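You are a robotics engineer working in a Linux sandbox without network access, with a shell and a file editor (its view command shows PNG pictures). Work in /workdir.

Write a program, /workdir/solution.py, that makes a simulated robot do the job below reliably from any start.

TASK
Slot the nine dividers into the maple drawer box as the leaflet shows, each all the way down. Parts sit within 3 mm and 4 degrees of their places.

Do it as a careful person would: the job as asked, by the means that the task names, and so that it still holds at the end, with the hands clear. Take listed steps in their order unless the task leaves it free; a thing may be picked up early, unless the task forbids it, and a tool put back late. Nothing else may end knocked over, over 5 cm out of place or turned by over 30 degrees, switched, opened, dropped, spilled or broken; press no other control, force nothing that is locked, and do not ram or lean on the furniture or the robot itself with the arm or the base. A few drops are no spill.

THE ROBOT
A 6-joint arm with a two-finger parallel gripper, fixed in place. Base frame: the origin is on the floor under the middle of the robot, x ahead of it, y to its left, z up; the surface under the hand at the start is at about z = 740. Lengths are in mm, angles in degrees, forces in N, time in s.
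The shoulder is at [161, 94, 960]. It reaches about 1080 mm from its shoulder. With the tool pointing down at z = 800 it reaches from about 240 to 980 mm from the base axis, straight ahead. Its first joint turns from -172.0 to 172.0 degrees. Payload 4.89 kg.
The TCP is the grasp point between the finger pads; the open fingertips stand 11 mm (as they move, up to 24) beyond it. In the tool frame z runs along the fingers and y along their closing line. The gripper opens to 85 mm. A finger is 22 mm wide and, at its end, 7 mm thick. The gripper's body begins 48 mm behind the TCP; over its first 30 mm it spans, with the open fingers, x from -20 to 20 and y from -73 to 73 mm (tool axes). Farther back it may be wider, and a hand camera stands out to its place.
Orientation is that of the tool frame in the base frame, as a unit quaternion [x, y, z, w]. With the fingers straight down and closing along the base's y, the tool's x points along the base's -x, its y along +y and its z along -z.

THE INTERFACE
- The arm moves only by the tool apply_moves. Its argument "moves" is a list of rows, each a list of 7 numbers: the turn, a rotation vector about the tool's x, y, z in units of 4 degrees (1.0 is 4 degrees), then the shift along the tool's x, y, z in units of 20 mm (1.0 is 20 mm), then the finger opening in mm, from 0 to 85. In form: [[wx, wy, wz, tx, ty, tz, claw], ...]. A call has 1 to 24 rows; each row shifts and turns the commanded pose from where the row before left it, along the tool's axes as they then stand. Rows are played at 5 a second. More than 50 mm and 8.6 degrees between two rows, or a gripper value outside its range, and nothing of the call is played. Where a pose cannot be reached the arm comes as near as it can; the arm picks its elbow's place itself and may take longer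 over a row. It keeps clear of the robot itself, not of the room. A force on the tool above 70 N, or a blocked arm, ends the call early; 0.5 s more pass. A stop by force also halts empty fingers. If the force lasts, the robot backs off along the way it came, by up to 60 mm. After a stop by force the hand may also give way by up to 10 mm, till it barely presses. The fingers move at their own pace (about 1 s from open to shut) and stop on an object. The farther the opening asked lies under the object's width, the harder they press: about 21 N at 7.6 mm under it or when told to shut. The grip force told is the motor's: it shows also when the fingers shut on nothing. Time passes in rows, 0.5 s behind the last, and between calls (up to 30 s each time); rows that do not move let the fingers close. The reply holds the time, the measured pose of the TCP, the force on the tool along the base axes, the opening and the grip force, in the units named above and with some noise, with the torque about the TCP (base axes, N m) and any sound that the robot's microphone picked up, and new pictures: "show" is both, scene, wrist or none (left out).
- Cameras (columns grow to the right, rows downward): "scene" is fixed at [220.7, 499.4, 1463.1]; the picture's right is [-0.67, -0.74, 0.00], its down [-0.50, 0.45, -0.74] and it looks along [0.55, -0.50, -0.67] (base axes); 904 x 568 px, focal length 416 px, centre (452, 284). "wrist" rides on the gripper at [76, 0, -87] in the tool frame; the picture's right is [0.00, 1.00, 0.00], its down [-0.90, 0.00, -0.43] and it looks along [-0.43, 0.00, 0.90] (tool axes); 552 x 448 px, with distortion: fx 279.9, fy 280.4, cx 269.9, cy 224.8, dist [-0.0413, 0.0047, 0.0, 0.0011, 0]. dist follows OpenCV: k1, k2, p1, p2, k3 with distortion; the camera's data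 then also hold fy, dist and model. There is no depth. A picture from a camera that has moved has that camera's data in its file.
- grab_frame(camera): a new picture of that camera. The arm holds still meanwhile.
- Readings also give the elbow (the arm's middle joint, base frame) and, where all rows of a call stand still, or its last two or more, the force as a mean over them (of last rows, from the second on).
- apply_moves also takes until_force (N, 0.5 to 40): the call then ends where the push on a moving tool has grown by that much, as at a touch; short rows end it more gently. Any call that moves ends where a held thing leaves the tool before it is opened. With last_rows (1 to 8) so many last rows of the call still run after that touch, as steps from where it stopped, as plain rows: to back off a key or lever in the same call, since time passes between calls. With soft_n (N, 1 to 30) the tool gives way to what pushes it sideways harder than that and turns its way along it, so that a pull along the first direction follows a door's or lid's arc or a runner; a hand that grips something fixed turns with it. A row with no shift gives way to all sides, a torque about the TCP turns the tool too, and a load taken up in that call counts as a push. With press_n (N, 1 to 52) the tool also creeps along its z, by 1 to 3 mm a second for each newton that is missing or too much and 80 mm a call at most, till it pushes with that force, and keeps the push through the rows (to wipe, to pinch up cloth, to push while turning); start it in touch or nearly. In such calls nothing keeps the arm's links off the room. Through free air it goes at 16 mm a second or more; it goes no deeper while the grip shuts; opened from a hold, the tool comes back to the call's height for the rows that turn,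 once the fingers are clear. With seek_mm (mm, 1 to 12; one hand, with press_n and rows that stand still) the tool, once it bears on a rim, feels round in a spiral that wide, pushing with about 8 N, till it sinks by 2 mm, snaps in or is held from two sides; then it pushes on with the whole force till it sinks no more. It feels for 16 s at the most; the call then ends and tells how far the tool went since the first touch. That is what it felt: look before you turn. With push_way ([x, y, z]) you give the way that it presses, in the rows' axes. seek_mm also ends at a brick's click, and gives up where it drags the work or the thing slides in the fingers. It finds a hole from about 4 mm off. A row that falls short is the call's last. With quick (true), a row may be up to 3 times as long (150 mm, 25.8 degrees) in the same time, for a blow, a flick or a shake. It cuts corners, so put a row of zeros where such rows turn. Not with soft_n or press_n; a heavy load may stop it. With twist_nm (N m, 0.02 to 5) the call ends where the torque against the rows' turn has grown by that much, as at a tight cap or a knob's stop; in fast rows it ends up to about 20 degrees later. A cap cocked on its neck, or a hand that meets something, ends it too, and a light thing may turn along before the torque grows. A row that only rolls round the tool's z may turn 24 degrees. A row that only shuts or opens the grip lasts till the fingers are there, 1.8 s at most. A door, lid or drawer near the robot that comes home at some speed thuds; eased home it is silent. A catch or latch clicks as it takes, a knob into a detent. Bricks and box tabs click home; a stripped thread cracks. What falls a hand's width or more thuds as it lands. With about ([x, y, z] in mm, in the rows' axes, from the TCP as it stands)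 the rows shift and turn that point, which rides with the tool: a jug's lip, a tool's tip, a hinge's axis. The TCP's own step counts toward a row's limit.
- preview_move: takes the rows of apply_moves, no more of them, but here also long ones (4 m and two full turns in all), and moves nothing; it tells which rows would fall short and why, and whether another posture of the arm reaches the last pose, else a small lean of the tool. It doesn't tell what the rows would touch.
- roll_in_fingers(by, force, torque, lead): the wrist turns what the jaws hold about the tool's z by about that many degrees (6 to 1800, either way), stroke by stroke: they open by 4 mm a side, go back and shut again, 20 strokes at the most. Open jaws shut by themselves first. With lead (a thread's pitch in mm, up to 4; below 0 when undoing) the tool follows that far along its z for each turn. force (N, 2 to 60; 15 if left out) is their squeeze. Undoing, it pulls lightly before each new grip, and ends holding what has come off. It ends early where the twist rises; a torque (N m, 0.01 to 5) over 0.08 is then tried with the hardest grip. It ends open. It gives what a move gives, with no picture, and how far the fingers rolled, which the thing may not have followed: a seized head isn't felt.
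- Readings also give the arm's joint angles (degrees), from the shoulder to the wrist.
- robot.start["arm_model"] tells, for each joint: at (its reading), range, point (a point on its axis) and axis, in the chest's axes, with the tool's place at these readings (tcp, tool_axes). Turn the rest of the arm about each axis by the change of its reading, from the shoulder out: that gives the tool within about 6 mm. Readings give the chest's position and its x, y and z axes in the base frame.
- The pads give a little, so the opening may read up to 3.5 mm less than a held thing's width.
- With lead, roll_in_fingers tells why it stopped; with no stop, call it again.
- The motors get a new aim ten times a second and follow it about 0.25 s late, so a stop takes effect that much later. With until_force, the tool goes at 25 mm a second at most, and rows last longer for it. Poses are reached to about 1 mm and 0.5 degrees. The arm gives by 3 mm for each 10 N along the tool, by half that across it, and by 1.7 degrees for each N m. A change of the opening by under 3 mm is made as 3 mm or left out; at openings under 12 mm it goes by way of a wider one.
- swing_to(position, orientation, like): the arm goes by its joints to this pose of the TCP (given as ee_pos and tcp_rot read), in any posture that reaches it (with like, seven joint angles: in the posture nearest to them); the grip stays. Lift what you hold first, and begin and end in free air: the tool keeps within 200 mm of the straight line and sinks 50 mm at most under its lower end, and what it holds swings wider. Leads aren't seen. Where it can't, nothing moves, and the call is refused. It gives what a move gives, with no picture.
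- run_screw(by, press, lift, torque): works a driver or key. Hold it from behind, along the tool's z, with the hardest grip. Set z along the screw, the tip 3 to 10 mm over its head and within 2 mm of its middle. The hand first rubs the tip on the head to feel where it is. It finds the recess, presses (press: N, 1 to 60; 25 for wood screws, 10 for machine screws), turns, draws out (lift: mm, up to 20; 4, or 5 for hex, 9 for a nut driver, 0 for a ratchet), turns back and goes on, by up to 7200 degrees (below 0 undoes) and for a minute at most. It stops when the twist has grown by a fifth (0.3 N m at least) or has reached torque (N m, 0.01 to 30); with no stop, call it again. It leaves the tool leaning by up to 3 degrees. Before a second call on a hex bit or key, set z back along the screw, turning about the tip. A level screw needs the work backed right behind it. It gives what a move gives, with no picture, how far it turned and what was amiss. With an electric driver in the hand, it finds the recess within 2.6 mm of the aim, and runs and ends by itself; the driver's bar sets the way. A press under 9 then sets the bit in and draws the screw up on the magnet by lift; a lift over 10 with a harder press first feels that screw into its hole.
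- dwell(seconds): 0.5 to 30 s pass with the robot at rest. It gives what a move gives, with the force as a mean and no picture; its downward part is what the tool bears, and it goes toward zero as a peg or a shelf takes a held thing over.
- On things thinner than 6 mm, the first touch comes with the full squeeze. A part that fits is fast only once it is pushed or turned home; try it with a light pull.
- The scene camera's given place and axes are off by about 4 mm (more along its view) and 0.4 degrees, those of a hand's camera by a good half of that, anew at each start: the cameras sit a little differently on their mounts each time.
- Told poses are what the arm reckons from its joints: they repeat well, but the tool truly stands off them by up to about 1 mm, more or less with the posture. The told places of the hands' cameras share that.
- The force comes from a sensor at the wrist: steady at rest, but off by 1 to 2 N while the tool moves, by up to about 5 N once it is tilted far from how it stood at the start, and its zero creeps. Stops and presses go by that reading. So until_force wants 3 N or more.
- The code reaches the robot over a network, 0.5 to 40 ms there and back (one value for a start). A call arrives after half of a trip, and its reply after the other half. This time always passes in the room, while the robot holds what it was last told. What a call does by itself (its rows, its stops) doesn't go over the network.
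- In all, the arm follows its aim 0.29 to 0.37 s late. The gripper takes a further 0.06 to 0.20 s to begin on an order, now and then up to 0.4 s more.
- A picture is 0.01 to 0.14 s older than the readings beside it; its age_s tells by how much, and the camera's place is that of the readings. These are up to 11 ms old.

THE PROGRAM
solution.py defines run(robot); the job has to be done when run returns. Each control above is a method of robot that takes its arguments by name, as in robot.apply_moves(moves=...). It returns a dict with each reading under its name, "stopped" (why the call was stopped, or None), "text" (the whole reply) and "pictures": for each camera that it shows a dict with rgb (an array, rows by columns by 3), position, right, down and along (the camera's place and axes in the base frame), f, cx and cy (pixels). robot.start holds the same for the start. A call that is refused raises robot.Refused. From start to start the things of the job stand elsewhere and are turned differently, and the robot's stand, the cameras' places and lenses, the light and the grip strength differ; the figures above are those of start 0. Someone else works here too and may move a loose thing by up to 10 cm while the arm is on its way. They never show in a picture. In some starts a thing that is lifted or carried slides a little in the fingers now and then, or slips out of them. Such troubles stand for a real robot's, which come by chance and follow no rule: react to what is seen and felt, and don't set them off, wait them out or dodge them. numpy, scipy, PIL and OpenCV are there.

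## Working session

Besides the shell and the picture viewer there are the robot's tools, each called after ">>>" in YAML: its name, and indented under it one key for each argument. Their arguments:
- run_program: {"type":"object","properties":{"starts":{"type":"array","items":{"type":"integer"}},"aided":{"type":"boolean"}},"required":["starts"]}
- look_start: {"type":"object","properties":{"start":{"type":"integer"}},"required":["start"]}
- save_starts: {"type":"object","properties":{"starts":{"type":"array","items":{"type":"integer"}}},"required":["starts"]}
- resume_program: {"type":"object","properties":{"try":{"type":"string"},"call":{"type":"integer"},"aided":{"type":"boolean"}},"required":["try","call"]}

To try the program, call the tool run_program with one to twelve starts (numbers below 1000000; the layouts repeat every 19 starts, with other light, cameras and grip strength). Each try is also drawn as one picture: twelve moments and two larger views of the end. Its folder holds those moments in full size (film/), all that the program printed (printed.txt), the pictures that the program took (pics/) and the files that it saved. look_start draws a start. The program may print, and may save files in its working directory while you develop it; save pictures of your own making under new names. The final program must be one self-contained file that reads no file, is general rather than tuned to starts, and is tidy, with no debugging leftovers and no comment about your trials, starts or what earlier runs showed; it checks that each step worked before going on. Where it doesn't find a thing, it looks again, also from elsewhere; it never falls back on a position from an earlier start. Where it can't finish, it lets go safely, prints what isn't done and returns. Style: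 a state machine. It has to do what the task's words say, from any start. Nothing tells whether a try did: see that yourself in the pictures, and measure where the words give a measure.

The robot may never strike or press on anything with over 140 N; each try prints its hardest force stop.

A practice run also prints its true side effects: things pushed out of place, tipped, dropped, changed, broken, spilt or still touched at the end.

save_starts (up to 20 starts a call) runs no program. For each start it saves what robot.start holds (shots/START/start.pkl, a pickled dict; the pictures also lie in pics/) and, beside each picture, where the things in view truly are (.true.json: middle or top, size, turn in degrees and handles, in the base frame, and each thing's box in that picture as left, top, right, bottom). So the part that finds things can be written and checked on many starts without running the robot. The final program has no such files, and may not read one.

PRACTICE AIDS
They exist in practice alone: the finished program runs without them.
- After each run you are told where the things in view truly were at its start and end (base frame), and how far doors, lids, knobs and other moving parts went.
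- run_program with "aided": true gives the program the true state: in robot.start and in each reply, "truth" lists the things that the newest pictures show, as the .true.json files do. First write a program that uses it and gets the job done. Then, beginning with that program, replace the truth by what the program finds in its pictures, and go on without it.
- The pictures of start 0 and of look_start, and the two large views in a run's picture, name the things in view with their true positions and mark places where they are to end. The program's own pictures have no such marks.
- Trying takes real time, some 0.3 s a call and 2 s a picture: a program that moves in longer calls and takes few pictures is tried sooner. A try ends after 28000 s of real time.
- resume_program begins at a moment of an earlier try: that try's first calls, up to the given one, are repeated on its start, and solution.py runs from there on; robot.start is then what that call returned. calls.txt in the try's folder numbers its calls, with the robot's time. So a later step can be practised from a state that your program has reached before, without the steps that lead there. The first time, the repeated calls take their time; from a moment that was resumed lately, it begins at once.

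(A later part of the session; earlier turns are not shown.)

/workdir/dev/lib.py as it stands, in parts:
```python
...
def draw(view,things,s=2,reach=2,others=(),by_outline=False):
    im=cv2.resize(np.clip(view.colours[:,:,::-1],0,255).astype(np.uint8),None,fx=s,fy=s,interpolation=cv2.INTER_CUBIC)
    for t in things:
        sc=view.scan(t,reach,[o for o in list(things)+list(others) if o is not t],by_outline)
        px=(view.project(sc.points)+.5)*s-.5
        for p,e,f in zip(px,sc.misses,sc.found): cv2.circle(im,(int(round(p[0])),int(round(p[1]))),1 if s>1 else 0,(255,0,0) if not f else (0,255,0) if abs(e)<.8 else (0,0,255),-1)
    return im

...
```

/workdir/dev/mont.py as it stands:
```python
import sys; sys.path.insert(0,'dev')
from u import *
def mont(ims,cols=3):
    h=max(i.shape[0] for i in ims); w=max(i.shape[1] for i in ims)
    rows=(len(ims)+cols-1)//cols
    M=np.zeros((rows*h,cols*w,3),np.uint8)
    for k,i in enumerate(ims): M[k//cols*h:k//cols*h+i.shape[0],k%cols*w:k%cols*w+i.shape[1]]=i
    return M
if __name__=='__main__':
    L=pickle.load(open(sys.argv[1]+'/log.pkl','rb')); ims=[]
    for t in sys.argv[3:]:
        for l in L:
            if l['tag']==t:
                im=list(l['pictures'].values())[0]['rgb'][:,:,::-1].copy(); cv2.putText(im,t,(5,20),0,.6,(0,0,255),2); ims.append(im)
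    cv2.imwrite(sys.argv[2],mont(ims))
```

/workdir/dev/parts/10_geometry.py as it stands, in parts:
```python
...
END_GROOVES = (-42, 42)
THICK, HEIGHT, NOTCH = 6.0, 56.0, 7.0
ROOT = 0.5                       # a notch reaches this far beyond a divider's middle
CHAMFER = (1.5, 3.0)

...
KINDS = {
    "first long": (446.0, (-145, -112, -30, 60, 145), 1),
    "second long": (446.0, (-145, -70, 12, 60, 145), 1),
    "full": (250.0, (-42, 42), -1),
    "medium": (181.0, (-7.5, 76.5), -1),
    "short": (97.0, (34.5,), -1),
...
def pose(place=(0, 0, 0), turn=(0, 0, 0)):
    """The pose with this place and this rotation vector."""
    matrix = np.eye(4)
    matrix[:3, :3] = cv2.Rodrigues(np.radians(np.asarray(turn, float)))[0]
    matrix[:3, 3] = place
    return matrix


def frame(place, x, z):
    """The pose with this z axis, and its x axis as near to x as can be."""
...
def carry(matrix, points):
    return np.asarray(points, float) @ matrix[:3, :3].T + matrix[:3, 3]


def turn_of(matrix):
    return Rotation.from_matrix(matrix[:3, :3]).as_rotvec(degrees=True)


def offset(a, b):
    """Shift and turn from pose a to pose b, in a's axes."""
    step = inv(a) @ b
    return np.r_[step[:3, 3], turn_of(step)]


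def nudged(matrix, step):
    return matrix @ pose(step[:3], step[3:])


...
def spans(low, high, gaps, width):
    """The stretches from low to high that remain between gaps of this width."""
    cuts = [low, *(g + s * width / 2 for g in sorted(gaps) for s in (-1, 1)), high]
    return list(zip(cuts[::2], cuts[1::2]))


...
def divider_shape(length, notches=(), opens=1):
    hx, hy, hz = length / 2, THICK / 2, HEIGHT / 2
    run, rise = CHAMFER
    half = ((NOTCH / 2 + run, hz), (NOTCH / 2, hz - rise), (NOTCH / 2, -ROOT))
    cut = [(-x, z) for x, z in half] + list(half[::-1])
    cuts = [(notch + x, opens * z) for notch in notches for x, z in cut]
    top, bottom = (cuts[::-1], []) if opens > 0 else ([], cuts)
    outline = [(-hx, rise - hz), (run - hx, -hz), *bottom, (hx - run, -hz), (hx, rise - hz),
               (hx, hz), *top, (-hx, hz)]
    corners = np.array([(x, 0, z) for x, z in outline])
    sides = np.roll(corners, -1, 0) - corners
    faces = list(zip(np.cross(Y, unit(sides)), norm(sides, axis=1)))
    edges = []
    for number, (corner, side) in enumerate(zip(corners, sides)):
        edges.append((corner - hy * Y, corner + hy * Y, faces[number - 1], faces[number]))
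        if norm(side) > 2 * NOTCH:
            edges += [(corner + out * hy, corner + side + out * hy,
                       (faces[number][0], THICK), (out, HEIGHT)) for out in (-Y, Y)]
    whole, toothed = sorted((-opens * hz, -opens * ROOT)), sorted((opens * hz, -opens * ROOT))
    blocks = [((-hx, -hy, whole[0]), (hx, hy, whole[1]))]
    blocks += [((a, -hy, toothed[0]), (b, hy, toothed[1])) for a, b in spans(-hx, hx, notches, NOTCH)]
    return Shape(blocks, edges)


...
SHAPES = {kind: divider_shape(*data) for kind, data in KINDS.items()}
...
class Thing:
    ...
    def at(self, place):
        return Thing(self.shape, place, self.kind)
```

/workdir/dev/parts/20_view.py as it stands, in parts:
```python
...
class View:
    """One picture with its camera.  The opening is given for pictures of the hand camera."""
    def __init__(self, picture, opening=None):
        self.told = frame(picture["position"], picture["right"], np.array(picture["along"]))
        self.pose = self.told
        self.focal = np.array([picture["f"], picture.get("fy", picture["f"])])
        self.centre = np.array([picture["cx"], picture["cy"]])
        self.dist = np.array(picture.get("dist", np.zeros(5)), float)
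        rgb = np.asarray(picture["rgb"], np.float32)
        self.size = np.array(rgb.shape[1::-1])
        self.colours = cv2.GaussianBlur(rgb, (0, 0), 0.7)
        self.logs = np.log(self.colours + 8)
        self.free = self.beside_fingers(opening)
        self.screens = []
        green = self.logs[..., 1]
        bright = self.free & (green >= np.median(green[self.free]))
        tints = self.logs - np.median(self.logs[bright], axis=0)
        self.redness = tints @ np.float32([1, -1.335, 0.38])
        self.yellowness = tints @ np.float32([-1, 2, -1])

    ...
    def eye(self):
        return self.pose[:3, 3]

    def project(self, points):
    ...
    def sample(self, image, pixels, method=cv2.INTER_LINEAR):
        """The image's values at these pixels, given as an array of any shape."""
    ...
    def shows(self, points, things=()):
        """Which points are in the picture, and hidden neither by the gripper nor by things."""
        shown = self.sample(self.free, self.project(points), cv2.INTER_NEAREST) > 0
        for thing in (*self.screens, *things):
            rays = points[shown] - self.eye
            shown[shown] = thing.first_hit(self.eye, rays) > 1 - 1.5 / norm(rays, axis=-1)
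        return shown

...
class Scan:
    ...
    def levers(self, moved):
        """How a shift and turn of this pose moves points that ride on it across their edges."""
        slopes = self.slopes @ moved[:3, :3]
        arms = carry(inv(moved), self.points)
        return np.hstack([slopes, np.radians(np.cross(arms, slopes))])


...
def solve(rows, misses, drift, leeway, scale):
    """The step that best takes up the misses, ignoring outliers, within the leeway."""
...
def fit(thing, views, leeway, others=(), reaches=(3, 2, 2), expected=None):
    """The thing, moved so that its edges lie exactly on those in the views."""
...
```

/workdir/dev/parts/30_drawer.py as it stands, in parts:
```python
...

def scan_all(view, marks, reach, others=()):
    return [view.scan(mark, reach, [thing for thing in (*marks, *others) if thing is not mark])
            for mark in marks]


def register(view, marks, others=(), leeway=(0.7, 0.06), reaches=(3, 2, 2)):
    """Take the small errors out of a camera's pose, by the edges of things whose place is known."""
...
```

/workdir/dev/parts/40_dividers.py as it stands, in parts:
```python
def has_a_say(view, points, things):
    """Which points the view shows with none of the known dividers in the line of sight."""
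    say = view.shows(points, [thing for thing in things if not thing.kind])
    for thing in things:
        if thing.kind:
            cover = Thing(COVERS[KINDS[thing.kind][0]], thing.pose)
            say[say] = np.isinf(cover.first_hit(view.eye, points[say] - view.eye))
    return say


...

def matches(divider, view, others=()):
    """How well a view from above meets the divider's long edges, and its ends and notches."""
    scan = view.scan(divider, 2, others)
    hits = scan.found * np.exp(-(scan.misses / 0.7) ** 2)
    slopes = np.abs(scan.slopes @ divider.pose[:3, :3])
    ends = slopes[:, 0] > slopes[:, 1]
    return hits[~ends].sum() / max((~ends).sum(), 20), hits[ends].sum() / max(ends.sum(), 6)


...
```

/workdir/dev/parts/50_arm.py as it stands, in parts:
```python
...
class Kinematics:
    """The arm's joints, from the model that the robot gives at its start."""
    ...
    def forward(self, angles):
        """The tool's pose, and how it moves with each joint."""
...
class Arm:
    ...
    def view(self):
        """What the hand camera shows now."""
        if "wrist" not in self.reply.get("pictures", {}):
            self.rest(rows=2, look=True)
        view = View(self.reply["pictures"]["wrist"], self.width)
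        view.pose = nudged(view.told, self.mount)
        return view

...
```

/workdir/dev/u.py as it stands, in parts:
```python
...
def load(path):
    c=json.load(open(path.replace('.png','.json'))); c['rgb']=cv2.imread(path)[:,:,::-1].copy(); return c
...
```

```bash
cd /workdir && cat > dev/t15.py <<'E'
from lib import *
L=pickle.load(open(sys.argv[1]+'/log.pkl','rb'))
P=lambda r: pose(r['ee_pos'],Rotation.from_quat(r['tcp_rot']).as_rotvec(degrees=True))
cam=lambda r: frame(r['pictures']['wrist']['position'],r['pictures']['wrist']['right'],np.array(r['pictures']['wrist']['along']))
has=lambda r:'wrist' in r.get('pictures',{}) and 'ee_pos' in r
C=np.mean([offset(np.eye(4),inv(P(r))@cam(r)) for n,k,r in L if has(r)],0); C=pose(C[:3],C[3:])
K=Kinematics(L[0][2]); M=cam(L[0][2])@inv(C); prev=None
for i in range(1,int(sys.argv[3])):
    n,k,r=L[i]
    if n!='apply_moves': continue
    M0=M
    for row in k['moves']: M=M@pose(np.array(row[3:6])*20,np.array(row[:3])*4)
    if r['stopped']: print('stop'); break
    b=cam(r)@inv(C) if has(r) else P(r)
    q=np.array(r['joint angles'])[K.used]; J=K.forward(q)[1]
    d=lambda a,b: np.linalg.solve(J,np.r_[b[:3,3]-a[:3,3],turn_of(b@inv(a))])
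    if i>=int(sys.argv[2]): print(i,'*' if has(r) else ' ','err',offset(M,b),'dq',d(M0,M).round(1),'qerr',d(M,b))
E
python3 dev/t15.py runs/011_start0 10 62
```

```text
10 * err [ 0.94 -0.6  -0.03  0.01  0.15 -0.04] dq [ 18.3  22.5 -35.2  -8.7   4.7  17.5] qerr [-0.02 -0.1   0.12 -0.1  -0.08 -0.05]
11 * err [ 0.79 -0.46  0.21 -0.06  0.15 -0.13] dq [   4.9   74.4 -140.9  -78.6   17.9    6.7] qerr [-0.03 -0.28  0.53  0.18 -0.14 -0.13]
12 * err [ 0.72 -0.8  -0.66 -0.1  -0.06 -0.09] dq [-15.3   2.1  -6.4  -0.5 -26.2 -12.1] qerr [-0.05 -0.46  0.81  0.45 -0.07 -0.14]
13 * err [ 0.6   0.02 -0.3  -0.08  0.04 -0.02] dq [-15.2 -12.3  21.1   3.1 -13.1 -15.8] qerr [-0.02 -0.09  0.1  -0.02 -0.09 -0.05]
14 * err [-0.89 -1.16 -0.06  0.01 -0.14 -0.2 ] dq [ -7.2   1.4  -0.7 -16.6  16.3  84.6] qerr [-0.01 -0.16  0.22  0.04  0.14 -0.21]
15   err [ 0.95  0.14 -0.39  0.18  0.07 -0.18] dq [ -13.2    7.5  -17.2  -33.9  -11.9 -160.9] qerr [-0.02 -0.15  0.2   0.18  0.14 -0.18]
16 * err [-0.34  0.51 -0.33  0.09 -0.05 -0.2 ] dq [ -1.6   2.7  -5.5  -8.6   1.  -35.6] qerr [-0.01 -0.13  0.15  0.11 -0.07 -0.19]
17   err [ 0.15 -1.07 -0.19 -0.    0.05 -0.05] dq [  8.   -2.6  11.5  -5.    5.8 154.2] qerr [-0.07 -0.14  0.14 -0.02 -0.04 -0.13]
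18 * err [-0.54 -1.02  0.17 -0.   -0.26 -0.13] dq [ 0.5 -1.7  4.9  2.5 -1.7 34.1] qerr [ 0.06 -0.09  0.15  0.07  0.26 -0.07]
19   err [-1.3  -1.07 -0.34 -0.22 -0.15  0.05] dq [-0.1  8.1  3.3 11.7 -0.3 -0.2] qerr [-0.08 -0.22  0.34  0.35  0.14 -0.04]
20   err [-0.44 -0.79 -0.37 -0.4  -0.08  0.14] dq [ 0.1  5.5  1.   6.4  0.1 -0. ] qerr [-0.02 -0.19  0.41  0.63  0.06  0.12]
21   err [-0.44 -0.79 -0.37  0.08  0.25  0.06] dq [ 0.  0. -0. -0.  0. -0.] qerr [-0.17 -0.14  0.11 -0.12 -0.24 -0.11]
22 * err [-0.05 -1.31 -0.54  0.16 -0.07  0.07] dq [  0.1 -10.   -7.8 -17.5   0.4   0.1] qerr [ 0.03 -0.14  0.03 -0.27  0.07  0.1 ]
23 * err [-0.02 -1.62  0.16 -0.18 -0.34  0.1 ] dq [  0.1  15.3 -23.7  -8.5  -0.6   0.1] qerr [ 0.12 -0.22  0.42  0.4   0.34  0.23]
24 * err [-0.72 -1.07 -0.26 -0.16  0.02  0.17] dq [ 0.   3.4  1.6  4.7  0.  -0. ] qerr [-0.08 -0.21  0.35  0.3  -0.02  0.09]
25 * err [-0.62 -1.39 -0.56 -0.21 -0.2  -0.04] dq [0.2 0.9 0.5 1.5 0.3 0.1] qerr [ 0.01 -0.26  0.41  0.36  0.19 -0.03]
26 * err [-0.66 -0.93 -2.86 -0.01 -0.25 -0.05] dq [-0.1  5.1  1.6  6.6 -0.4 -0. ] qerr [ 0.03 -0.35  0.09 -0.25  0.25 -0.01]
27   err [-0.75 -0.26 -2.95  0.03 -0.29 -0.02] dq [0. 0. 0. 0. 0. 0.] qerr [ 0.04 -0.28 -0.08 -0.38  0.29  0.02]
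28 * err [-0.67 -1.58 -0.37  0.05 -0.26 -0.03] dq [ -0.   -6.1  -4.5 -10.6   0.   -0. ] qerr [ 0.04 -0.18  0.21 -0.01  0.26  0.  ]
29 * err [-0.62 -1.2  -0.41  0.11 -0.16 -0.1 ] dq [  1.1 -23.5  22.6   0.5   0.2   1.2] qerr [ 0.   -0.15  0.07 -0.19  0.16 -0.1 ]
30   err [-0.52 -1.39 -0.63  0.17  0.   -0.23] dq [ 0.2  8.9  3.3 12.3  0.2  0.3] qerr [-0.07 -0.2   0.09 -0.29 -0.   -0.3 ]
31   err [-0.64 -1.1  -0.92  0.07 -0.01  0.05] dq [-0.   6.1  1.3  7.4  0.2  0.1] qerr [-0.07 -0.24  0.13 -0.18  0.01 -0.03]
32   err [-0.64 -1.3  -0.93  0.07 -0.01 -0.11] dq [ 0. -0.  0.  0.  0. -0.] qerr [-0.08 -0.26  0.16 -0.16  0.01 -0.19]
33 * err [-0.53 -1.42 -0.48 -0.09 -0.06  0.1 ] dq [  0.  -10.8  -8.3 -19.3  -0.   -0.1] qerr [-0.04 -0.26  0.25  0.08  0.06  0.07]
34   err [ 0.8   0.07 -0.67 -0.04  0.09 -0.05] dq [  -0.8   24.7  -40.2  -16.     2.1 -147.5] qerr [-0.04 -0.07 -0.01 -0.17  0.05 -0.09]
35 * err [ 0.17  0.77 -0.96 -0.04  0.09  0.19] dq [ -0.3   5.7  -9.6  -3.6   0.1 -33.9] qerr [ 0.01 -0.13  0.06 -0.1   0.09  0.2 ]
36 * err [-0.56  0.43 -0.49  0.29  0.1  -0.27] dq [-0.2  2.7  2.2  4.7 -0.3 -0.3] qerr [ 0.07 -0.19  0.34  0.45  0.08 -0.2 ]
37 * err [-0.74  0.94 -0.2  -0.09 -0.01 -0.24] dq [ 0.   0.1 -0.3 -0.5  0.2  0.5] qerr [ 0.05 -0.08  0.08 -0.08 -0.01 -0.19]
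38 * err [-0.16  0.79 -0.66 -0.11  0.11 -0.18] dq [ 0.1 -0.1  0.3  0.6  0.2  0. ] qerr [ 0.05 -0.08  0.01 -0.19  0.12 -0.13]
39 * err [-0.18  0.12 -0.12 -0.13  0.23 -0.12] dq [ 0.   0.7  0.6  1.3 -0.1 -0. ] qerr [ 0.09  0.05 -0.14 -0.21  0.23 -0.03]
40 * err [-0.59 -0.48 -2.87 -0.12  0.   -0.09] dq [-0.   4.2  1.7  5.9 -0.  -0. ] qerr [ 0.05 -0.12 -0.32 -0.57  0.01 -0.03]
41   err [ 0.02 -0.56 -2.68 -0.1   0.02 -0.13] dq [ 0.  0. -0. -0.  0. -0.] qerr [ 0.01 -0.11 -0.29 -0.51  0.02 -0.12]
42 * err [-0.69  0.44  0.16 -0.1   0.02 -0.09] dq [-0.  -5.1 -4.5 -9.6  0.  -0. ] qerr [ 0.06  0.01 -0.02 -0.11  0.02 -0.03]
43 * err [-0.29 -0.06  0.5  -0.17  0.12 -0.12] dq [ 28.9   5.8  -9.6  -1.9  -0.1 119. ] qerr [-0.09  0.06 -0.02 -0.01 -0.21 -0.21]
44   err [ 0.76  0.08 -0.06  0.04 -0.28 -0.2 ] dq [0.1 3.5 2.  5.3 0.2 0.1] qerr [ 0.09 -0.13  0.3   0.41  0.15 -0.11]
45   err [ 0.58  0.28  0.05 -0.06 -0.19 -0.22] dq [-0.2  3.8  0.8  4.3 -0.4 -0.1] qerr [ 0.05 -0.08  0.23  0.35  0.02 -0.17]
46   err [ 0.57 -0.13  0.14  0.05 -0.19 -0.11] dq [-0. -0.  0.  0. -0. -0.] qerr [ 0.06 -0.08  0.22  0.3   0.13 -0.05]
47 * err [ 0.46  0.19  0.32 -0.08 -0.03 -0.1 ] dq [  0.   -5.9  -4.9 -10.7   0.   -0.1] qerr [ 0.01 -0.04  0.14  0.16 -0.06 -0.09]
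48 * err [ 0.22 -0.11  0.15 -0.04 -0.01 -0.12] dq [-13.1  -3.    4.9   2.1   1.1 -13.1] qerr [-0.02 -0.03  0.08  0.07 -0.04 -0.14]
49 * err [ 0.11 -0.26  0.16  0.21 -0.13 -0.33] dq [-0.   1.5  0.8  2.2 -0.3  0.2] qerr [ 0.07 -0.02  0.08  0.15  0.23 -0.26]
50 * err [-0.04  0.04  0.25  0.08 -0.36 -0.02] dq [-0.1  0.8  0.6  1.4 -0.2  0.1] qerr [ 0.06 -0.07  0.26  0.53  0.15  0.05]
51 * err [-0.53  0.36 -2.05  0.03 -0.06  0.14] dq [ 0.   5.2  1.2  5.9  0.  -0.3] qerr [ 0.03 -0.13 -0.14 -0.22  0.04  0.18]
52 * err [ 0.26  0.23 -0.5  -0.02  0.09  0.18] dq [ 0.  -5.1 -3.5 -8.6 -0.   0. ] qerr [ 0.01 -0.03 -0.07 -0.18 -0.04  0.19]
53 * err [-0.05  0.39 -0.26 -0.09  0.25 -0.1 ] dq [ 0.   0.2  0.2  0.5  0.1 -0.2] qerr [-0.02  0.07 -0.22 -0.38 -0.14 -0.12]
54 * err [-0.06  0.54 -0.65  0.13  0.1  -0.38] dq [ 0.  -0.1  0.2  0.2  0.1  0.3] qerr [ 0.09  0.03 -0.21 -0.3   0.11 -0.29]
55 * err [ 0.41  0.18 -0.8  -0.02 -0.3  -0.18] dq [-0.1  0.9  0.4  1.2 -0.3  0.2] qerr [ 0.04 -0.19  0.27  0.37  0.04 -0.14]
56 * err [ 0.43  0.31 -0.64 -0.02 -0.27 -0.2 ] dq [-0.  -1.2 -0.8 -2.  -0.  -0. ] qerr [ 0.05 -0.17  0.25  0.35  0.04 -0.15]
57 * err [-0.04  0.18 -0.25  0.21 -0.11 -0.01] dq [ 0.   0.7 -0.4 -0.   0.1 -0.2] qerr [ 0.1  -0.01 -0.01  0.04  0.22  0.09]
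58 * err [-0.36  0.28 -0.6   0.03 -0.18 -0.25] dq [-0.1 -0.2  0.3  0.3 -0.2 -0.3] qerr [ 0.04 -0.05  0.02  0.15  0.07 -0.21]
59 * err [ 0.71  0.24 -0.24 -0.13 -0.03  0.02] dq [ 0.1 -0.   0.1  0.2  0.2  0.3] qerr [-0.01 -0.11  0.16  0.11 -0.12  0.01]
60 * err [ 0.43  0.22 -0.63 -0.04 -0.17 -0.1 ] dq [ 0.1  0.1 -0.3 -0.3  0.2 -0.2] qerr [ 0.02 -0.14  0.18  0.21 -0.01 -0.08]
61 * err [ 0.65  0.69 -0.71  0.05 -0.32 -0.24] dq [-0.1  1.   0.3  1.  -0.1  0.1] qerr [ 0.12 -0.18  0.27  0.39  0.11 -0.12]
```

```bash
cd /workdir && python3 - <<'E'
p='dev/parts/40_dividers.py'; s=open(p).read()
old=s[s.index('def matches'):]
new='''def matches(divider, view, others=(), width=0.7):
    """How well a view from above meets the divider's long edges, and its ends and notches."""
    scan = view.scan(divider, 1 + 1.5 * width, others)
    hits = scan.found * np.exp(-(scan.misses / width) ** 2)
    slopes = np.abs(scan.slopes @ divider.pose[:3, :3])
    ends = slopes[:, 0] > slopes[:, 1]
    return hits[~ends].sum() / max((~ends).sum(), 20), hits[ends].sum() / max(ends.sum(), 6)


def see_held(expected, view, tool, others):
    """The divider between the fingers, where it may have slid or swung, and how well it matches."""
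    def score(divider, width=0.7):
        sides, ends = matches(divider, view, others, width)
        return sides + ends / 2 - 0.01 * norm(offset(pads, divider.pose @ inv(expected.pose) @ pads))

    def refine(start, prior):
        return fit(start, [view], (2, 2, 2, 0.2, 1.5, 0.3), others, (4, 3, 2, 2), prior)

    pads = tool @ pose(Z * 7)
    still = refine(expected, expected.pose)
    moves = itertools.product((-3, 0, 3), (-2, 1, 4, 7), np.arange(-13.5, 14, 1.5))
    starts = [still.at(pads @ pose((x, 0, z), Y * swing) @ inv(pads) @ still.pose) for x, z, swing in moves]
    starts.sort(key=lambda start: -score(start, 2.0))
    moved = max((refine(start, start.pose) for start in starts[:10]), key=score)
    seen = moved if score(moved) > score(still) + 0.04 else still
    return seen, score(seen)


'''
s=s.replace(old,new); open(p,'w').write(s)
p='dev/parts/20_view.py'; s=open(p).read()
s=s.replace('''        self.screens = []
''','').replace("for thing in (*self.screens, *things):","for thing in things:")
open(p,'w').write(s)
p='dev/parts/30_drawer.py'; s=open(p).read()
old=s[s.index('def scan_all'):]
new='''def register(view, drawer, others):
    """Take out the arm's small error at this posture, by the drawer's edges in the view."""
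    first = view.pose
    for reach in (4, 3, 2, 2):
        scan = view.scan(drawer, reach, others)
        step = solve(-scan.levers(view.pose)[scan.found], scan.misses[scan.found],
                     offset(first, view.pose), np.array([0.7] * 3 + [0.06] * 3), reach / 5)
        view.pose = nudged(view.pose, step)


'''
s=s.replace(old,new); open(p,'w').write(s)
E
cat > dev/t14.py <<'E'
from lib import *
kinds=['first long','second long','full','medium','medium','short','short','short','short']
D=pickle.load(open('dev/hov2.pkl','rb')); rng=np.random.default_rng(1)
for amp in (0.15,1,2.2):
    R={};t0=time.time()
    for d,k,p,vp,Tp,t,sp,cam,B,tool in D:
        if k in(3,4) or t['tilt']: continue
        v=View(p,6); v.pose=vp; pads=tool@pose(Z*7)
        E=Thing(SHAPES[kinds[k]],pads@pose((rng.uniform(-1,1)*min(amp*2,2),0,rng.uniform(-4,1)*min(amp,1.2)),Y*rng.uniform(-4,4)*amp)@inv(pads)@Tp,kinds[k])
        f,sc=see_held(E,v,tool,[]); e=offset(Tp,f.pose); sg=np.sign(carry(inv(Tp),v.eye)[0]); e[[0,4]]*=sg
        row=np.r_[e[0]-np.radians(e[4])*28,e[1],e[2],e[4],e[5],sc]
        if abs(row[0])>1.2 or abs(row[3])>1.2: print('     ',d,k,row,t['tilt'])
        R.setdefault(kinds[k][-4:],[]).append(row)
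    print(amp,round(time.time()-t0,1))
    for k,r in R.items():
        r=np.array(r); m=np.median(r,0); print('  ',k,len(r),m,1.48*np.median(abs(r-m),0),r[:,5].min().round(2))
E
python3 dev/t14.py
```

```text
0.15 19.7
   long 27 [ 0.02 -0.11  0.39 -0.06  0.03  1.25] [0.43 0.51 0.55 0.39 0.14 0.06] 1.17
   hort 35 [ 0.33  0.12  0.05  0.01 -0.    1.26] [0.22 0.46 0.41 0.15 0.03 0.09] 1.16
      008_start1 0 [ 2.63 -0.47 -1.99 -3.35  0.01  1.23] 0
      008_start4 0 [-2.64 -0.48  4.42  3.14 -0.15  1.17] 0
      008_start4 1 [-1.78 -0.07  3.02  2.36  0.08  1.25] 0
      008_start4 6 [ 2.05  0.12  3.08  4.67 -0.    1.14] 0
      008_start8 1 [-1.23 -0.68  2.97  1.93  0.31  1.19] 0
1 19.5
   long 27 [ 0.14 -0.07  1.22  0.29  0.04  1.23] [0.49 0.56 0.93 0.76 0.17 0.07] 1.14
   hort 35 [ 0.26  0.12  0.56  0.07 -0.    1.25] [0.32 0.46 1.14 0.25 0.03 0.13] 1.14
      008_start4 7 [ 0.02 -0.17  4.56  6.52  0.01  1.15] 0
      009_start10 0 [ 5.7   0.14 -7.1  -5.93 -0.14  1.16] 0
      009_start10 1 [ 5.46 -0.67 -7.1  -6.14  0.    1.17] 0
      009_start11 1 [-2.7  -0.53  4.3   2.72 -0.53  1.27] 0
      009_start12 1 [-2.14  0.43  3.79  3.32  0.2   1.18] 0
      009_start13 0 [ 4.82 -0.36  0.86  1.57  0.1   1.15] 0
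      009_start9 6 [ 2.61  0.29 -0.71 -2.13  0.05  1.3 ] 0
2.2 19.9
   long 27 [ 0.08 -0.02  0.96  0.1   0.03  1.23] [0.58 0.51 0.97 0.71 0.14 0.06] 1.14
   hort 35 [ 0.31  0.15 -0.15 -0.07 -0.    1.24] [0.36 0.46 1.07 0.24 0.03 0.13] 1.05
```

```bash
cd /workdir && cat > dev/t16.py <<'E'
from lib import *
kinds=['first long','second long','full','medium','medium','short','short','short','short']
D=pickle.load(open('dev/hov2.pkl','rb'))
ims=[]
for d,k,p,vp,Tp,t,sp,cam,B,tool in D:
    if (d,k) in (('008_start1',0),('008_start4',0),('008_start4',1),('009_start10',0),('009_start11',1),('008_start4',6),('008_start4',7),('009_start9',6)):
        v=View(p,6); v.pose=vp; T=Thing(SHAPES[kinds[k]],Tp); f=fit(T,[v],(5,2,5,.2,5,.3),(),(4,3,2,2))
        print(d,k,offset(Tp,f.pose),np.round(matches(f,v,(),.35),2))
        ims.append(draw(v,[f],6)[560:1400,1500:1760])
cv2.imwrite('v/t.png',mont(ims,8))
E
python3 dev/t16.py
```

```text
008_start1 0 [-0.55 -0.5   1.15  0.   -0.09  0.01] [0.8 0.5]
008_start4 0 [-0.   -0.41  0.9   0.    0.11 -0.21] [0.84 0.49]
008_start4 1 [ 0.31  0.    0.23 -0.   -0.06  0.03] [0.87 0.47]
008_start4 6 [-0.45  0.13  1.33 -0.01 -0.08 -0.  ] [0.94 0.5 ]
008_start4 7 [ 0.31 -0.16  0.57  0.01 -0.01  0.  ] [0.91 0.5 ]
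009_start10 0 [ 0.44  0.26  0.13 -0.   -0.36 -0.21] [0.82 0.34]
009_start11 1 [-0.53 -0.66  0.42  0.02  0.03 -0.42] [0.76 0.48]
009_start9 6 [-0.44  0.31  1.04 -0.02 -0.08  0.03] [0.9  0.97]
```

View /workdir/v/t.png

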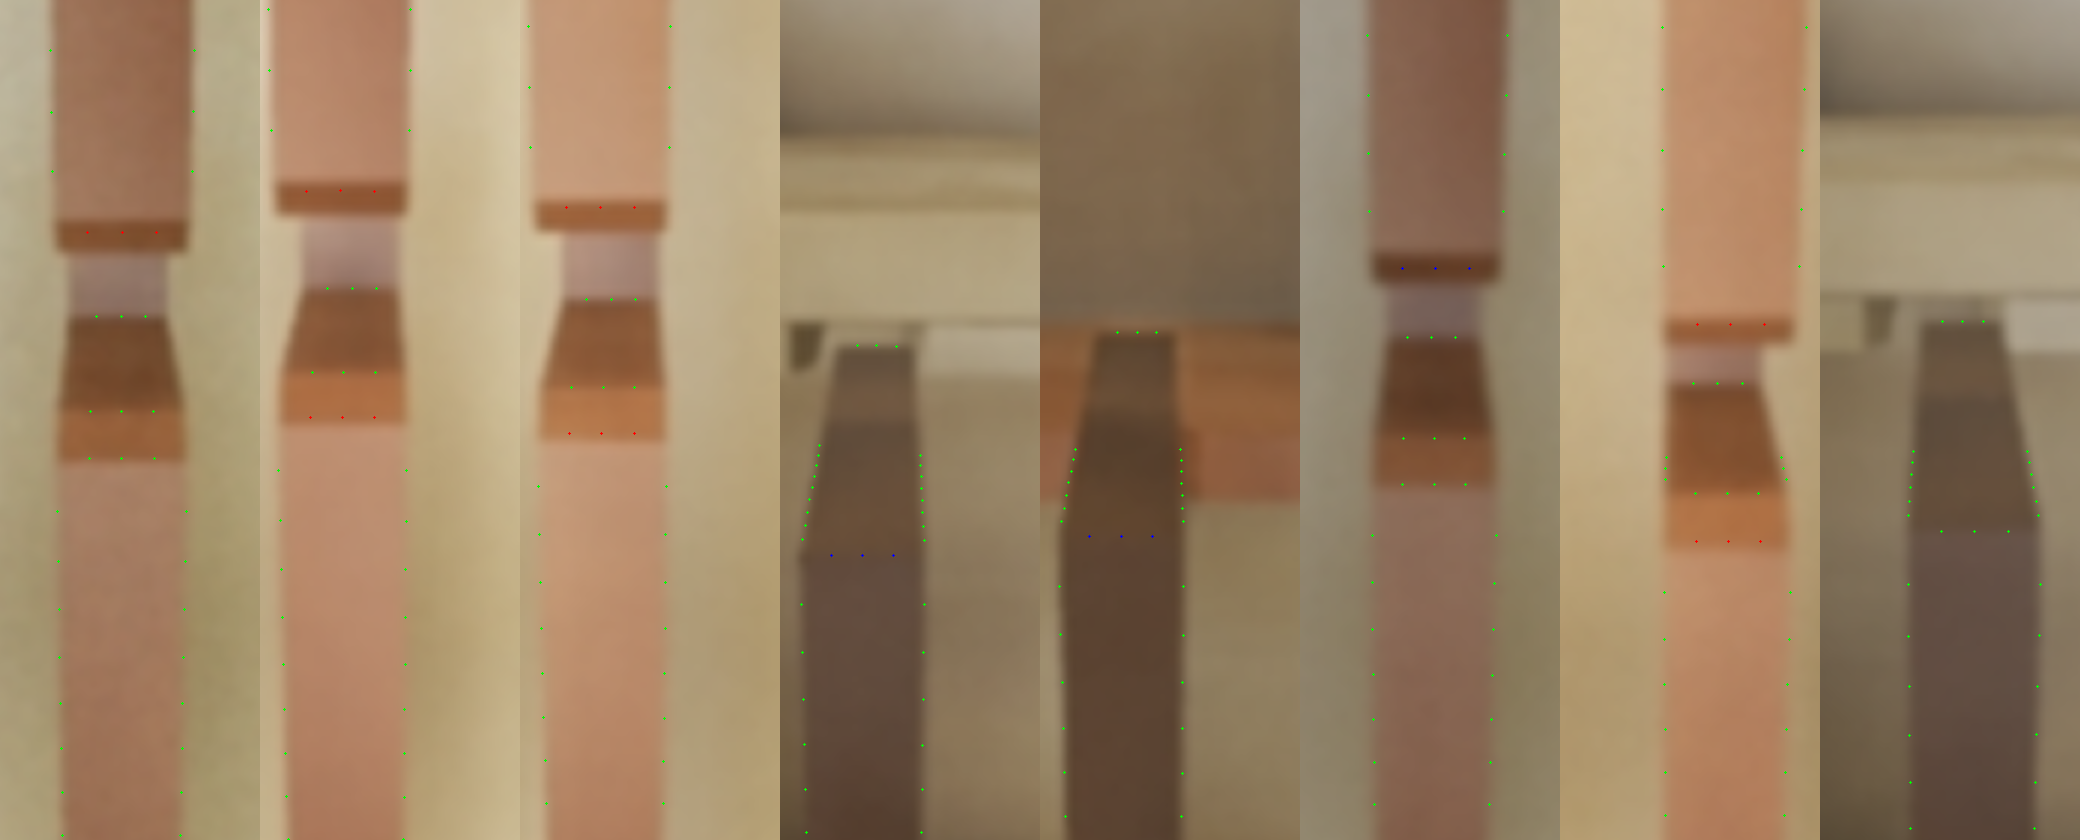

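```bash
cd /workdir && cat > dev/t17.py <<'E'
from lib import *
from scipy.optimize import least_squares
from scipy.signal import find_peaks
kinds=['first long','second long']
D=pickle.load(open('dev/hov2.pkl','rb')); R=[]
for d,k,p,vp,Tp,t,sp,cam,B,tool in D:
    if k>1: continue
    v=View(p,6); v.pose=vp; T=Thing(SHAPES[kinds[k]],Tp); f=fit(T,[v],(5,2,.5,.2,.2,.3),(),(4,3,2,2))
    eye=carry(inv(f.pose),v.eye); s=np.sign(eye[0]); n=min(KINDS[kinds[k]][1],key=lambda n:abs(n-eye[0]))
    xs=np.arange(-9,9,.02)
    prof=sum(v.sample(v.colours,v.project(carry(f.pose,np.c_[n+s*xs,xs*0+y,xs*0+28])),cv2.INTER_CUBIC) for y in(-1,0,1))
    g=norm(ndimage.gaussian_filter1d(prof,4,axis=0,order=1),axis=1); pk=find_peaks(g,distance=40)[0]; pk=np.sort(pk[np.argsort(-g[pk])[:5]])
    R.append(np.r_[s*(eye[0]-n),eye[2]-28,xs[pk]])
R=np.array(R); R=R[np.abs(R[:,2:]-R[:,2:].mean(1,keepdims=True)-np.median(R[:,2:]-R[:,2:].mean(1,keepdims=True),0)).max(1)<.6]
print(len(R),np.median(R,0))
def res(q):
    w,r,h,root=q[:4]; out=[]
    for row,dx in zip(R,q[4:]):
        ex,ez=row[:2]; P=np.array([(-w-r,0),(-w,h),(-w,28+root),(w,h),(w+r,0)])+(dx,0)
        out.append(ex+(P[:,0]-ex)*ez/(ez+P[:,1])-row[2:])
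    return np.r_[np.concatenate(out),(root-.5)*3]
o=least_squares(res,np.r_[3.5,1.5,3,.5,np.zeros(len(R))]); print(o.x[:4],o.fun.std(),o.fun[:-1].reshape(-1,5).mean(0),o.x[4:].mean())
E
python3 dev/t17.py
```

```text
22 [15.28 77.29 -5.33 -2.74  1.49  4.12  5.42]
[3.58 1.78 3.35 0.5 ] 0.0459945509312866 [-0. -0.  0.  0. -0.] 0.04293591032641447
```

```bash
cd /workdir && python3 - <<'E'
p='dev/parts/10_geometry.py'; s=open(p).read()
s=s.replace("6.0, 56.0, 7.0","6.0, 56.0, 7.2").replace("CHAMFER = (1.5, 3.0)","CHAMFER = (1.8, 3.4)")
s=s.replace('''    blocks += [((a, -hy, toothed[0]), (b, hy, toothed[1])) for a, b in spans(-hx, hx, notches, NOTCH)]
''','''    blocks += [((a, -hy, toothed[0]), (b, hy, toothed[1]))
               for a, b in spans(-hx, hx, notches, NOTCH + 2 * run)]
''')
open(p,'w').write(s)
p='dev/parts/20_view.py'; s=open(p).read()
s=s.replace("< 0.97)","< 0.992)")
open(p,'w').write(s)
E
python3 dev/t16.py; cat > dev/t14.py <<'E'
from lib import *
kinds=['first long','second long','full','medium','medium','short','short','short','short']
D=pickle.load(open('dev/hov2.pkl','rb'))
def see(expected, view, tool, others, W, LE, PEN, M):
    def score(divider, width=W):
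        sides, ends = matches(divider, view, others, width)
        return sides + ends / 2 - PEN * norm(offset(pads, divider.pose @ inv(expected.pose) @ pads))
    pads = tool @ pose(Z * 7)
    still = fit(expected, [view], (2, 2, 2, 0.2, 1.0, 0.3), others, (4, 3, 2, 2))
    moves = itertools.product((-3, 0, 3), (-2, 1, 4, 7), np.arange(-13.5, 14, 1.5))
    starts = [still.at(pads @ pose((x, 0, z), Y * swing) @ inv(pads) @ still.pose) for x, z, swing in moves]
    starts.sort(key=lambda start: -score(start, 2.0))
    moved = max((fit(start, [view], (LE, 2, LE, 0.2, LE, 0.3), others, (4, 3, 2, 2,2)) for start in starts[:14]), key=score)
    seen = moved if score(moved) > score(still) + M else still
    return seen, score(seen)
for par in ((.35,10,.005,.04),(.25,20,.005,.04)):
  rng=np.random.default_rng(1)
  for amp in (0.15,1,2.2):
    R={};t0=time.time()
    for d,k,p,vp,Tp,t,sp,cam,B,tool in D:
        if k in(3,4) or t['tilt']: continue
        v=View(p,6); v.pose=vp; pads=tool@pose(Z*7)
        E=Thing(SHAPES[kinds[k]],pads@pose((rng.uniform(-1,1)*min(amp*2,2),0,rng.uniform(-4,1)*min(amp,1.2)),Y*rng.uniform(-4,4)*amp)@inv(pads)@Tp,kinds[k])
        f,sc=see(E,v,tool,[],*par); e=offset(Tp,f.pose); sg=np.sign(carry(inv(Tp),v.eye)[0]); e[[0,4]]*=sg
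        row=np.r_[e[0]-np.radians(e[4])*28,e[1],e[2],e[4],e[5],sc]
        if abs(row[0])>1.2 or abs(row[3])>1.2: print('     ',d,k,row,t['tilt'])
        R.setdefault(kinds[k][-4:],[]).append(row)
    print(par,amp,round(time.time()-t0,1))
    for k,r in R.items():
        r=np.array(r); m=np.median(r,0); print('  ',k,len(r),m,1.48*np.median(abs(r-m),0),r[:,5].min().round(2))
E
python3 dev/t14.py
```

```text
008_start1 0 [-0.51 -0.39  0.88  0.09 -0.06 -0.03] [0.74 0.7 ]
008_start4 0 [ 0.01 -0.33  0.12  0.07 -0.07 -0.23] [0.82 0.93]
008_start4 1 [ 0.3   0.03 -0.79  0.02 -0.39  0.03] [0.88 0.94]
008_start4 6 [-0.43  0.11  1.09 -0.05  0.07  0.01] [0.93 0.49]
008_start4 7 [ 0.33 -0.12  0.48  0.08 -0.18  0.02] [0.93 0.5 ]
009_start10 0 [ 0.48  0.17  0.22 -0.07 -0.04 -0.17] [0.79 0.88]
009_start11 1 [-0.54 -0.55 -0.53  0.12 -0.39 -0.46] [0.69 0.92]
009_start9 6 [-0.44  0.28  0.84 -0.09 -0.01  0.05] [0.92 0.95]
(0.35, 10, 0.005, 0.04) 0.15 24.1
   long 27 [ 0.09 -0.08 -0.19 -0.09  0.02  1.24] [0.31 0.42 0.48 0.15 0.14 0.07] 1.13
   hort 35 [ 0.38  0.13 -0.11 -0.11  0.    1.21] [0.18 0.43 0.63 0.2  0.03 0.1 ] 1.02
(0.35, 10, 0.005, 0.04) 1 24.5
   long 27 [ 0.07 -0.05 -0.35 -0.09  0.02  1.24] [0.3  0.41 0.6  0.17 0.16 0.07] 1.1
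   hort 35 [ 0.41  0.12 -0.08 -0.16  0.01  1.2 ] [0.21 0.44 0.86 0.2  0.05 0.1 ] 1.0
(0.35, 10, 0.005, 0.04) 2.2 23.3
   long 27 [ 0.07 -0.09 -0.32 -0.09  0.02  1.23] [0.33 0.38 0.51 0.16 0.14 0.08] 1.03
   hort 35 [ 0.43  0.13 -0.1  -0.14  0.    1.2 ] [0.23 0.41 0.9  0.23 0.04 0.1 ] 0.93
(0.25, 20, 0.005, 0.04) 0.15 25.2
   long 27 [ 0.08 -0.08 -0.24 -0.08  0.02  1.13] [0.33 0.43 0.5  0.15 0.15 0.08] 0.98
   hort 35 [ 0.4   0.13 -0.11 -0.14  0.    1.15] [0.18 0.43 0.84 0.17 0.04 0.09] 0.95
(0.25, 20, 0.005, 0.04) 1 27.9
   long 27 [ 0.07 -0.04 -0.3  -0.08  0.02  1.11] [0.31 0.41 0.52 0.16 0.17 0.07] 0.95
   hort 35 [ 0.41  0.12 -0.08 -0.14  0.    1.14] [0.2  0.44 0.92 0.19 0.04 0.08] 0.93
(0.25, 20, 0.005, 0.04) 2.2 27.8
   long 27 [ 0.07 -0.09 -0.3  -0.08  0.03  1.09] [0.33 0.38 0.52 0.16 0.14 0.08] 0.89
   hort 35 [ 0.41  0.13 -0.06 -0.16  0.    1.13] [0.19 0.41 0.98 0.19 0.04 0.09] 0.84
```

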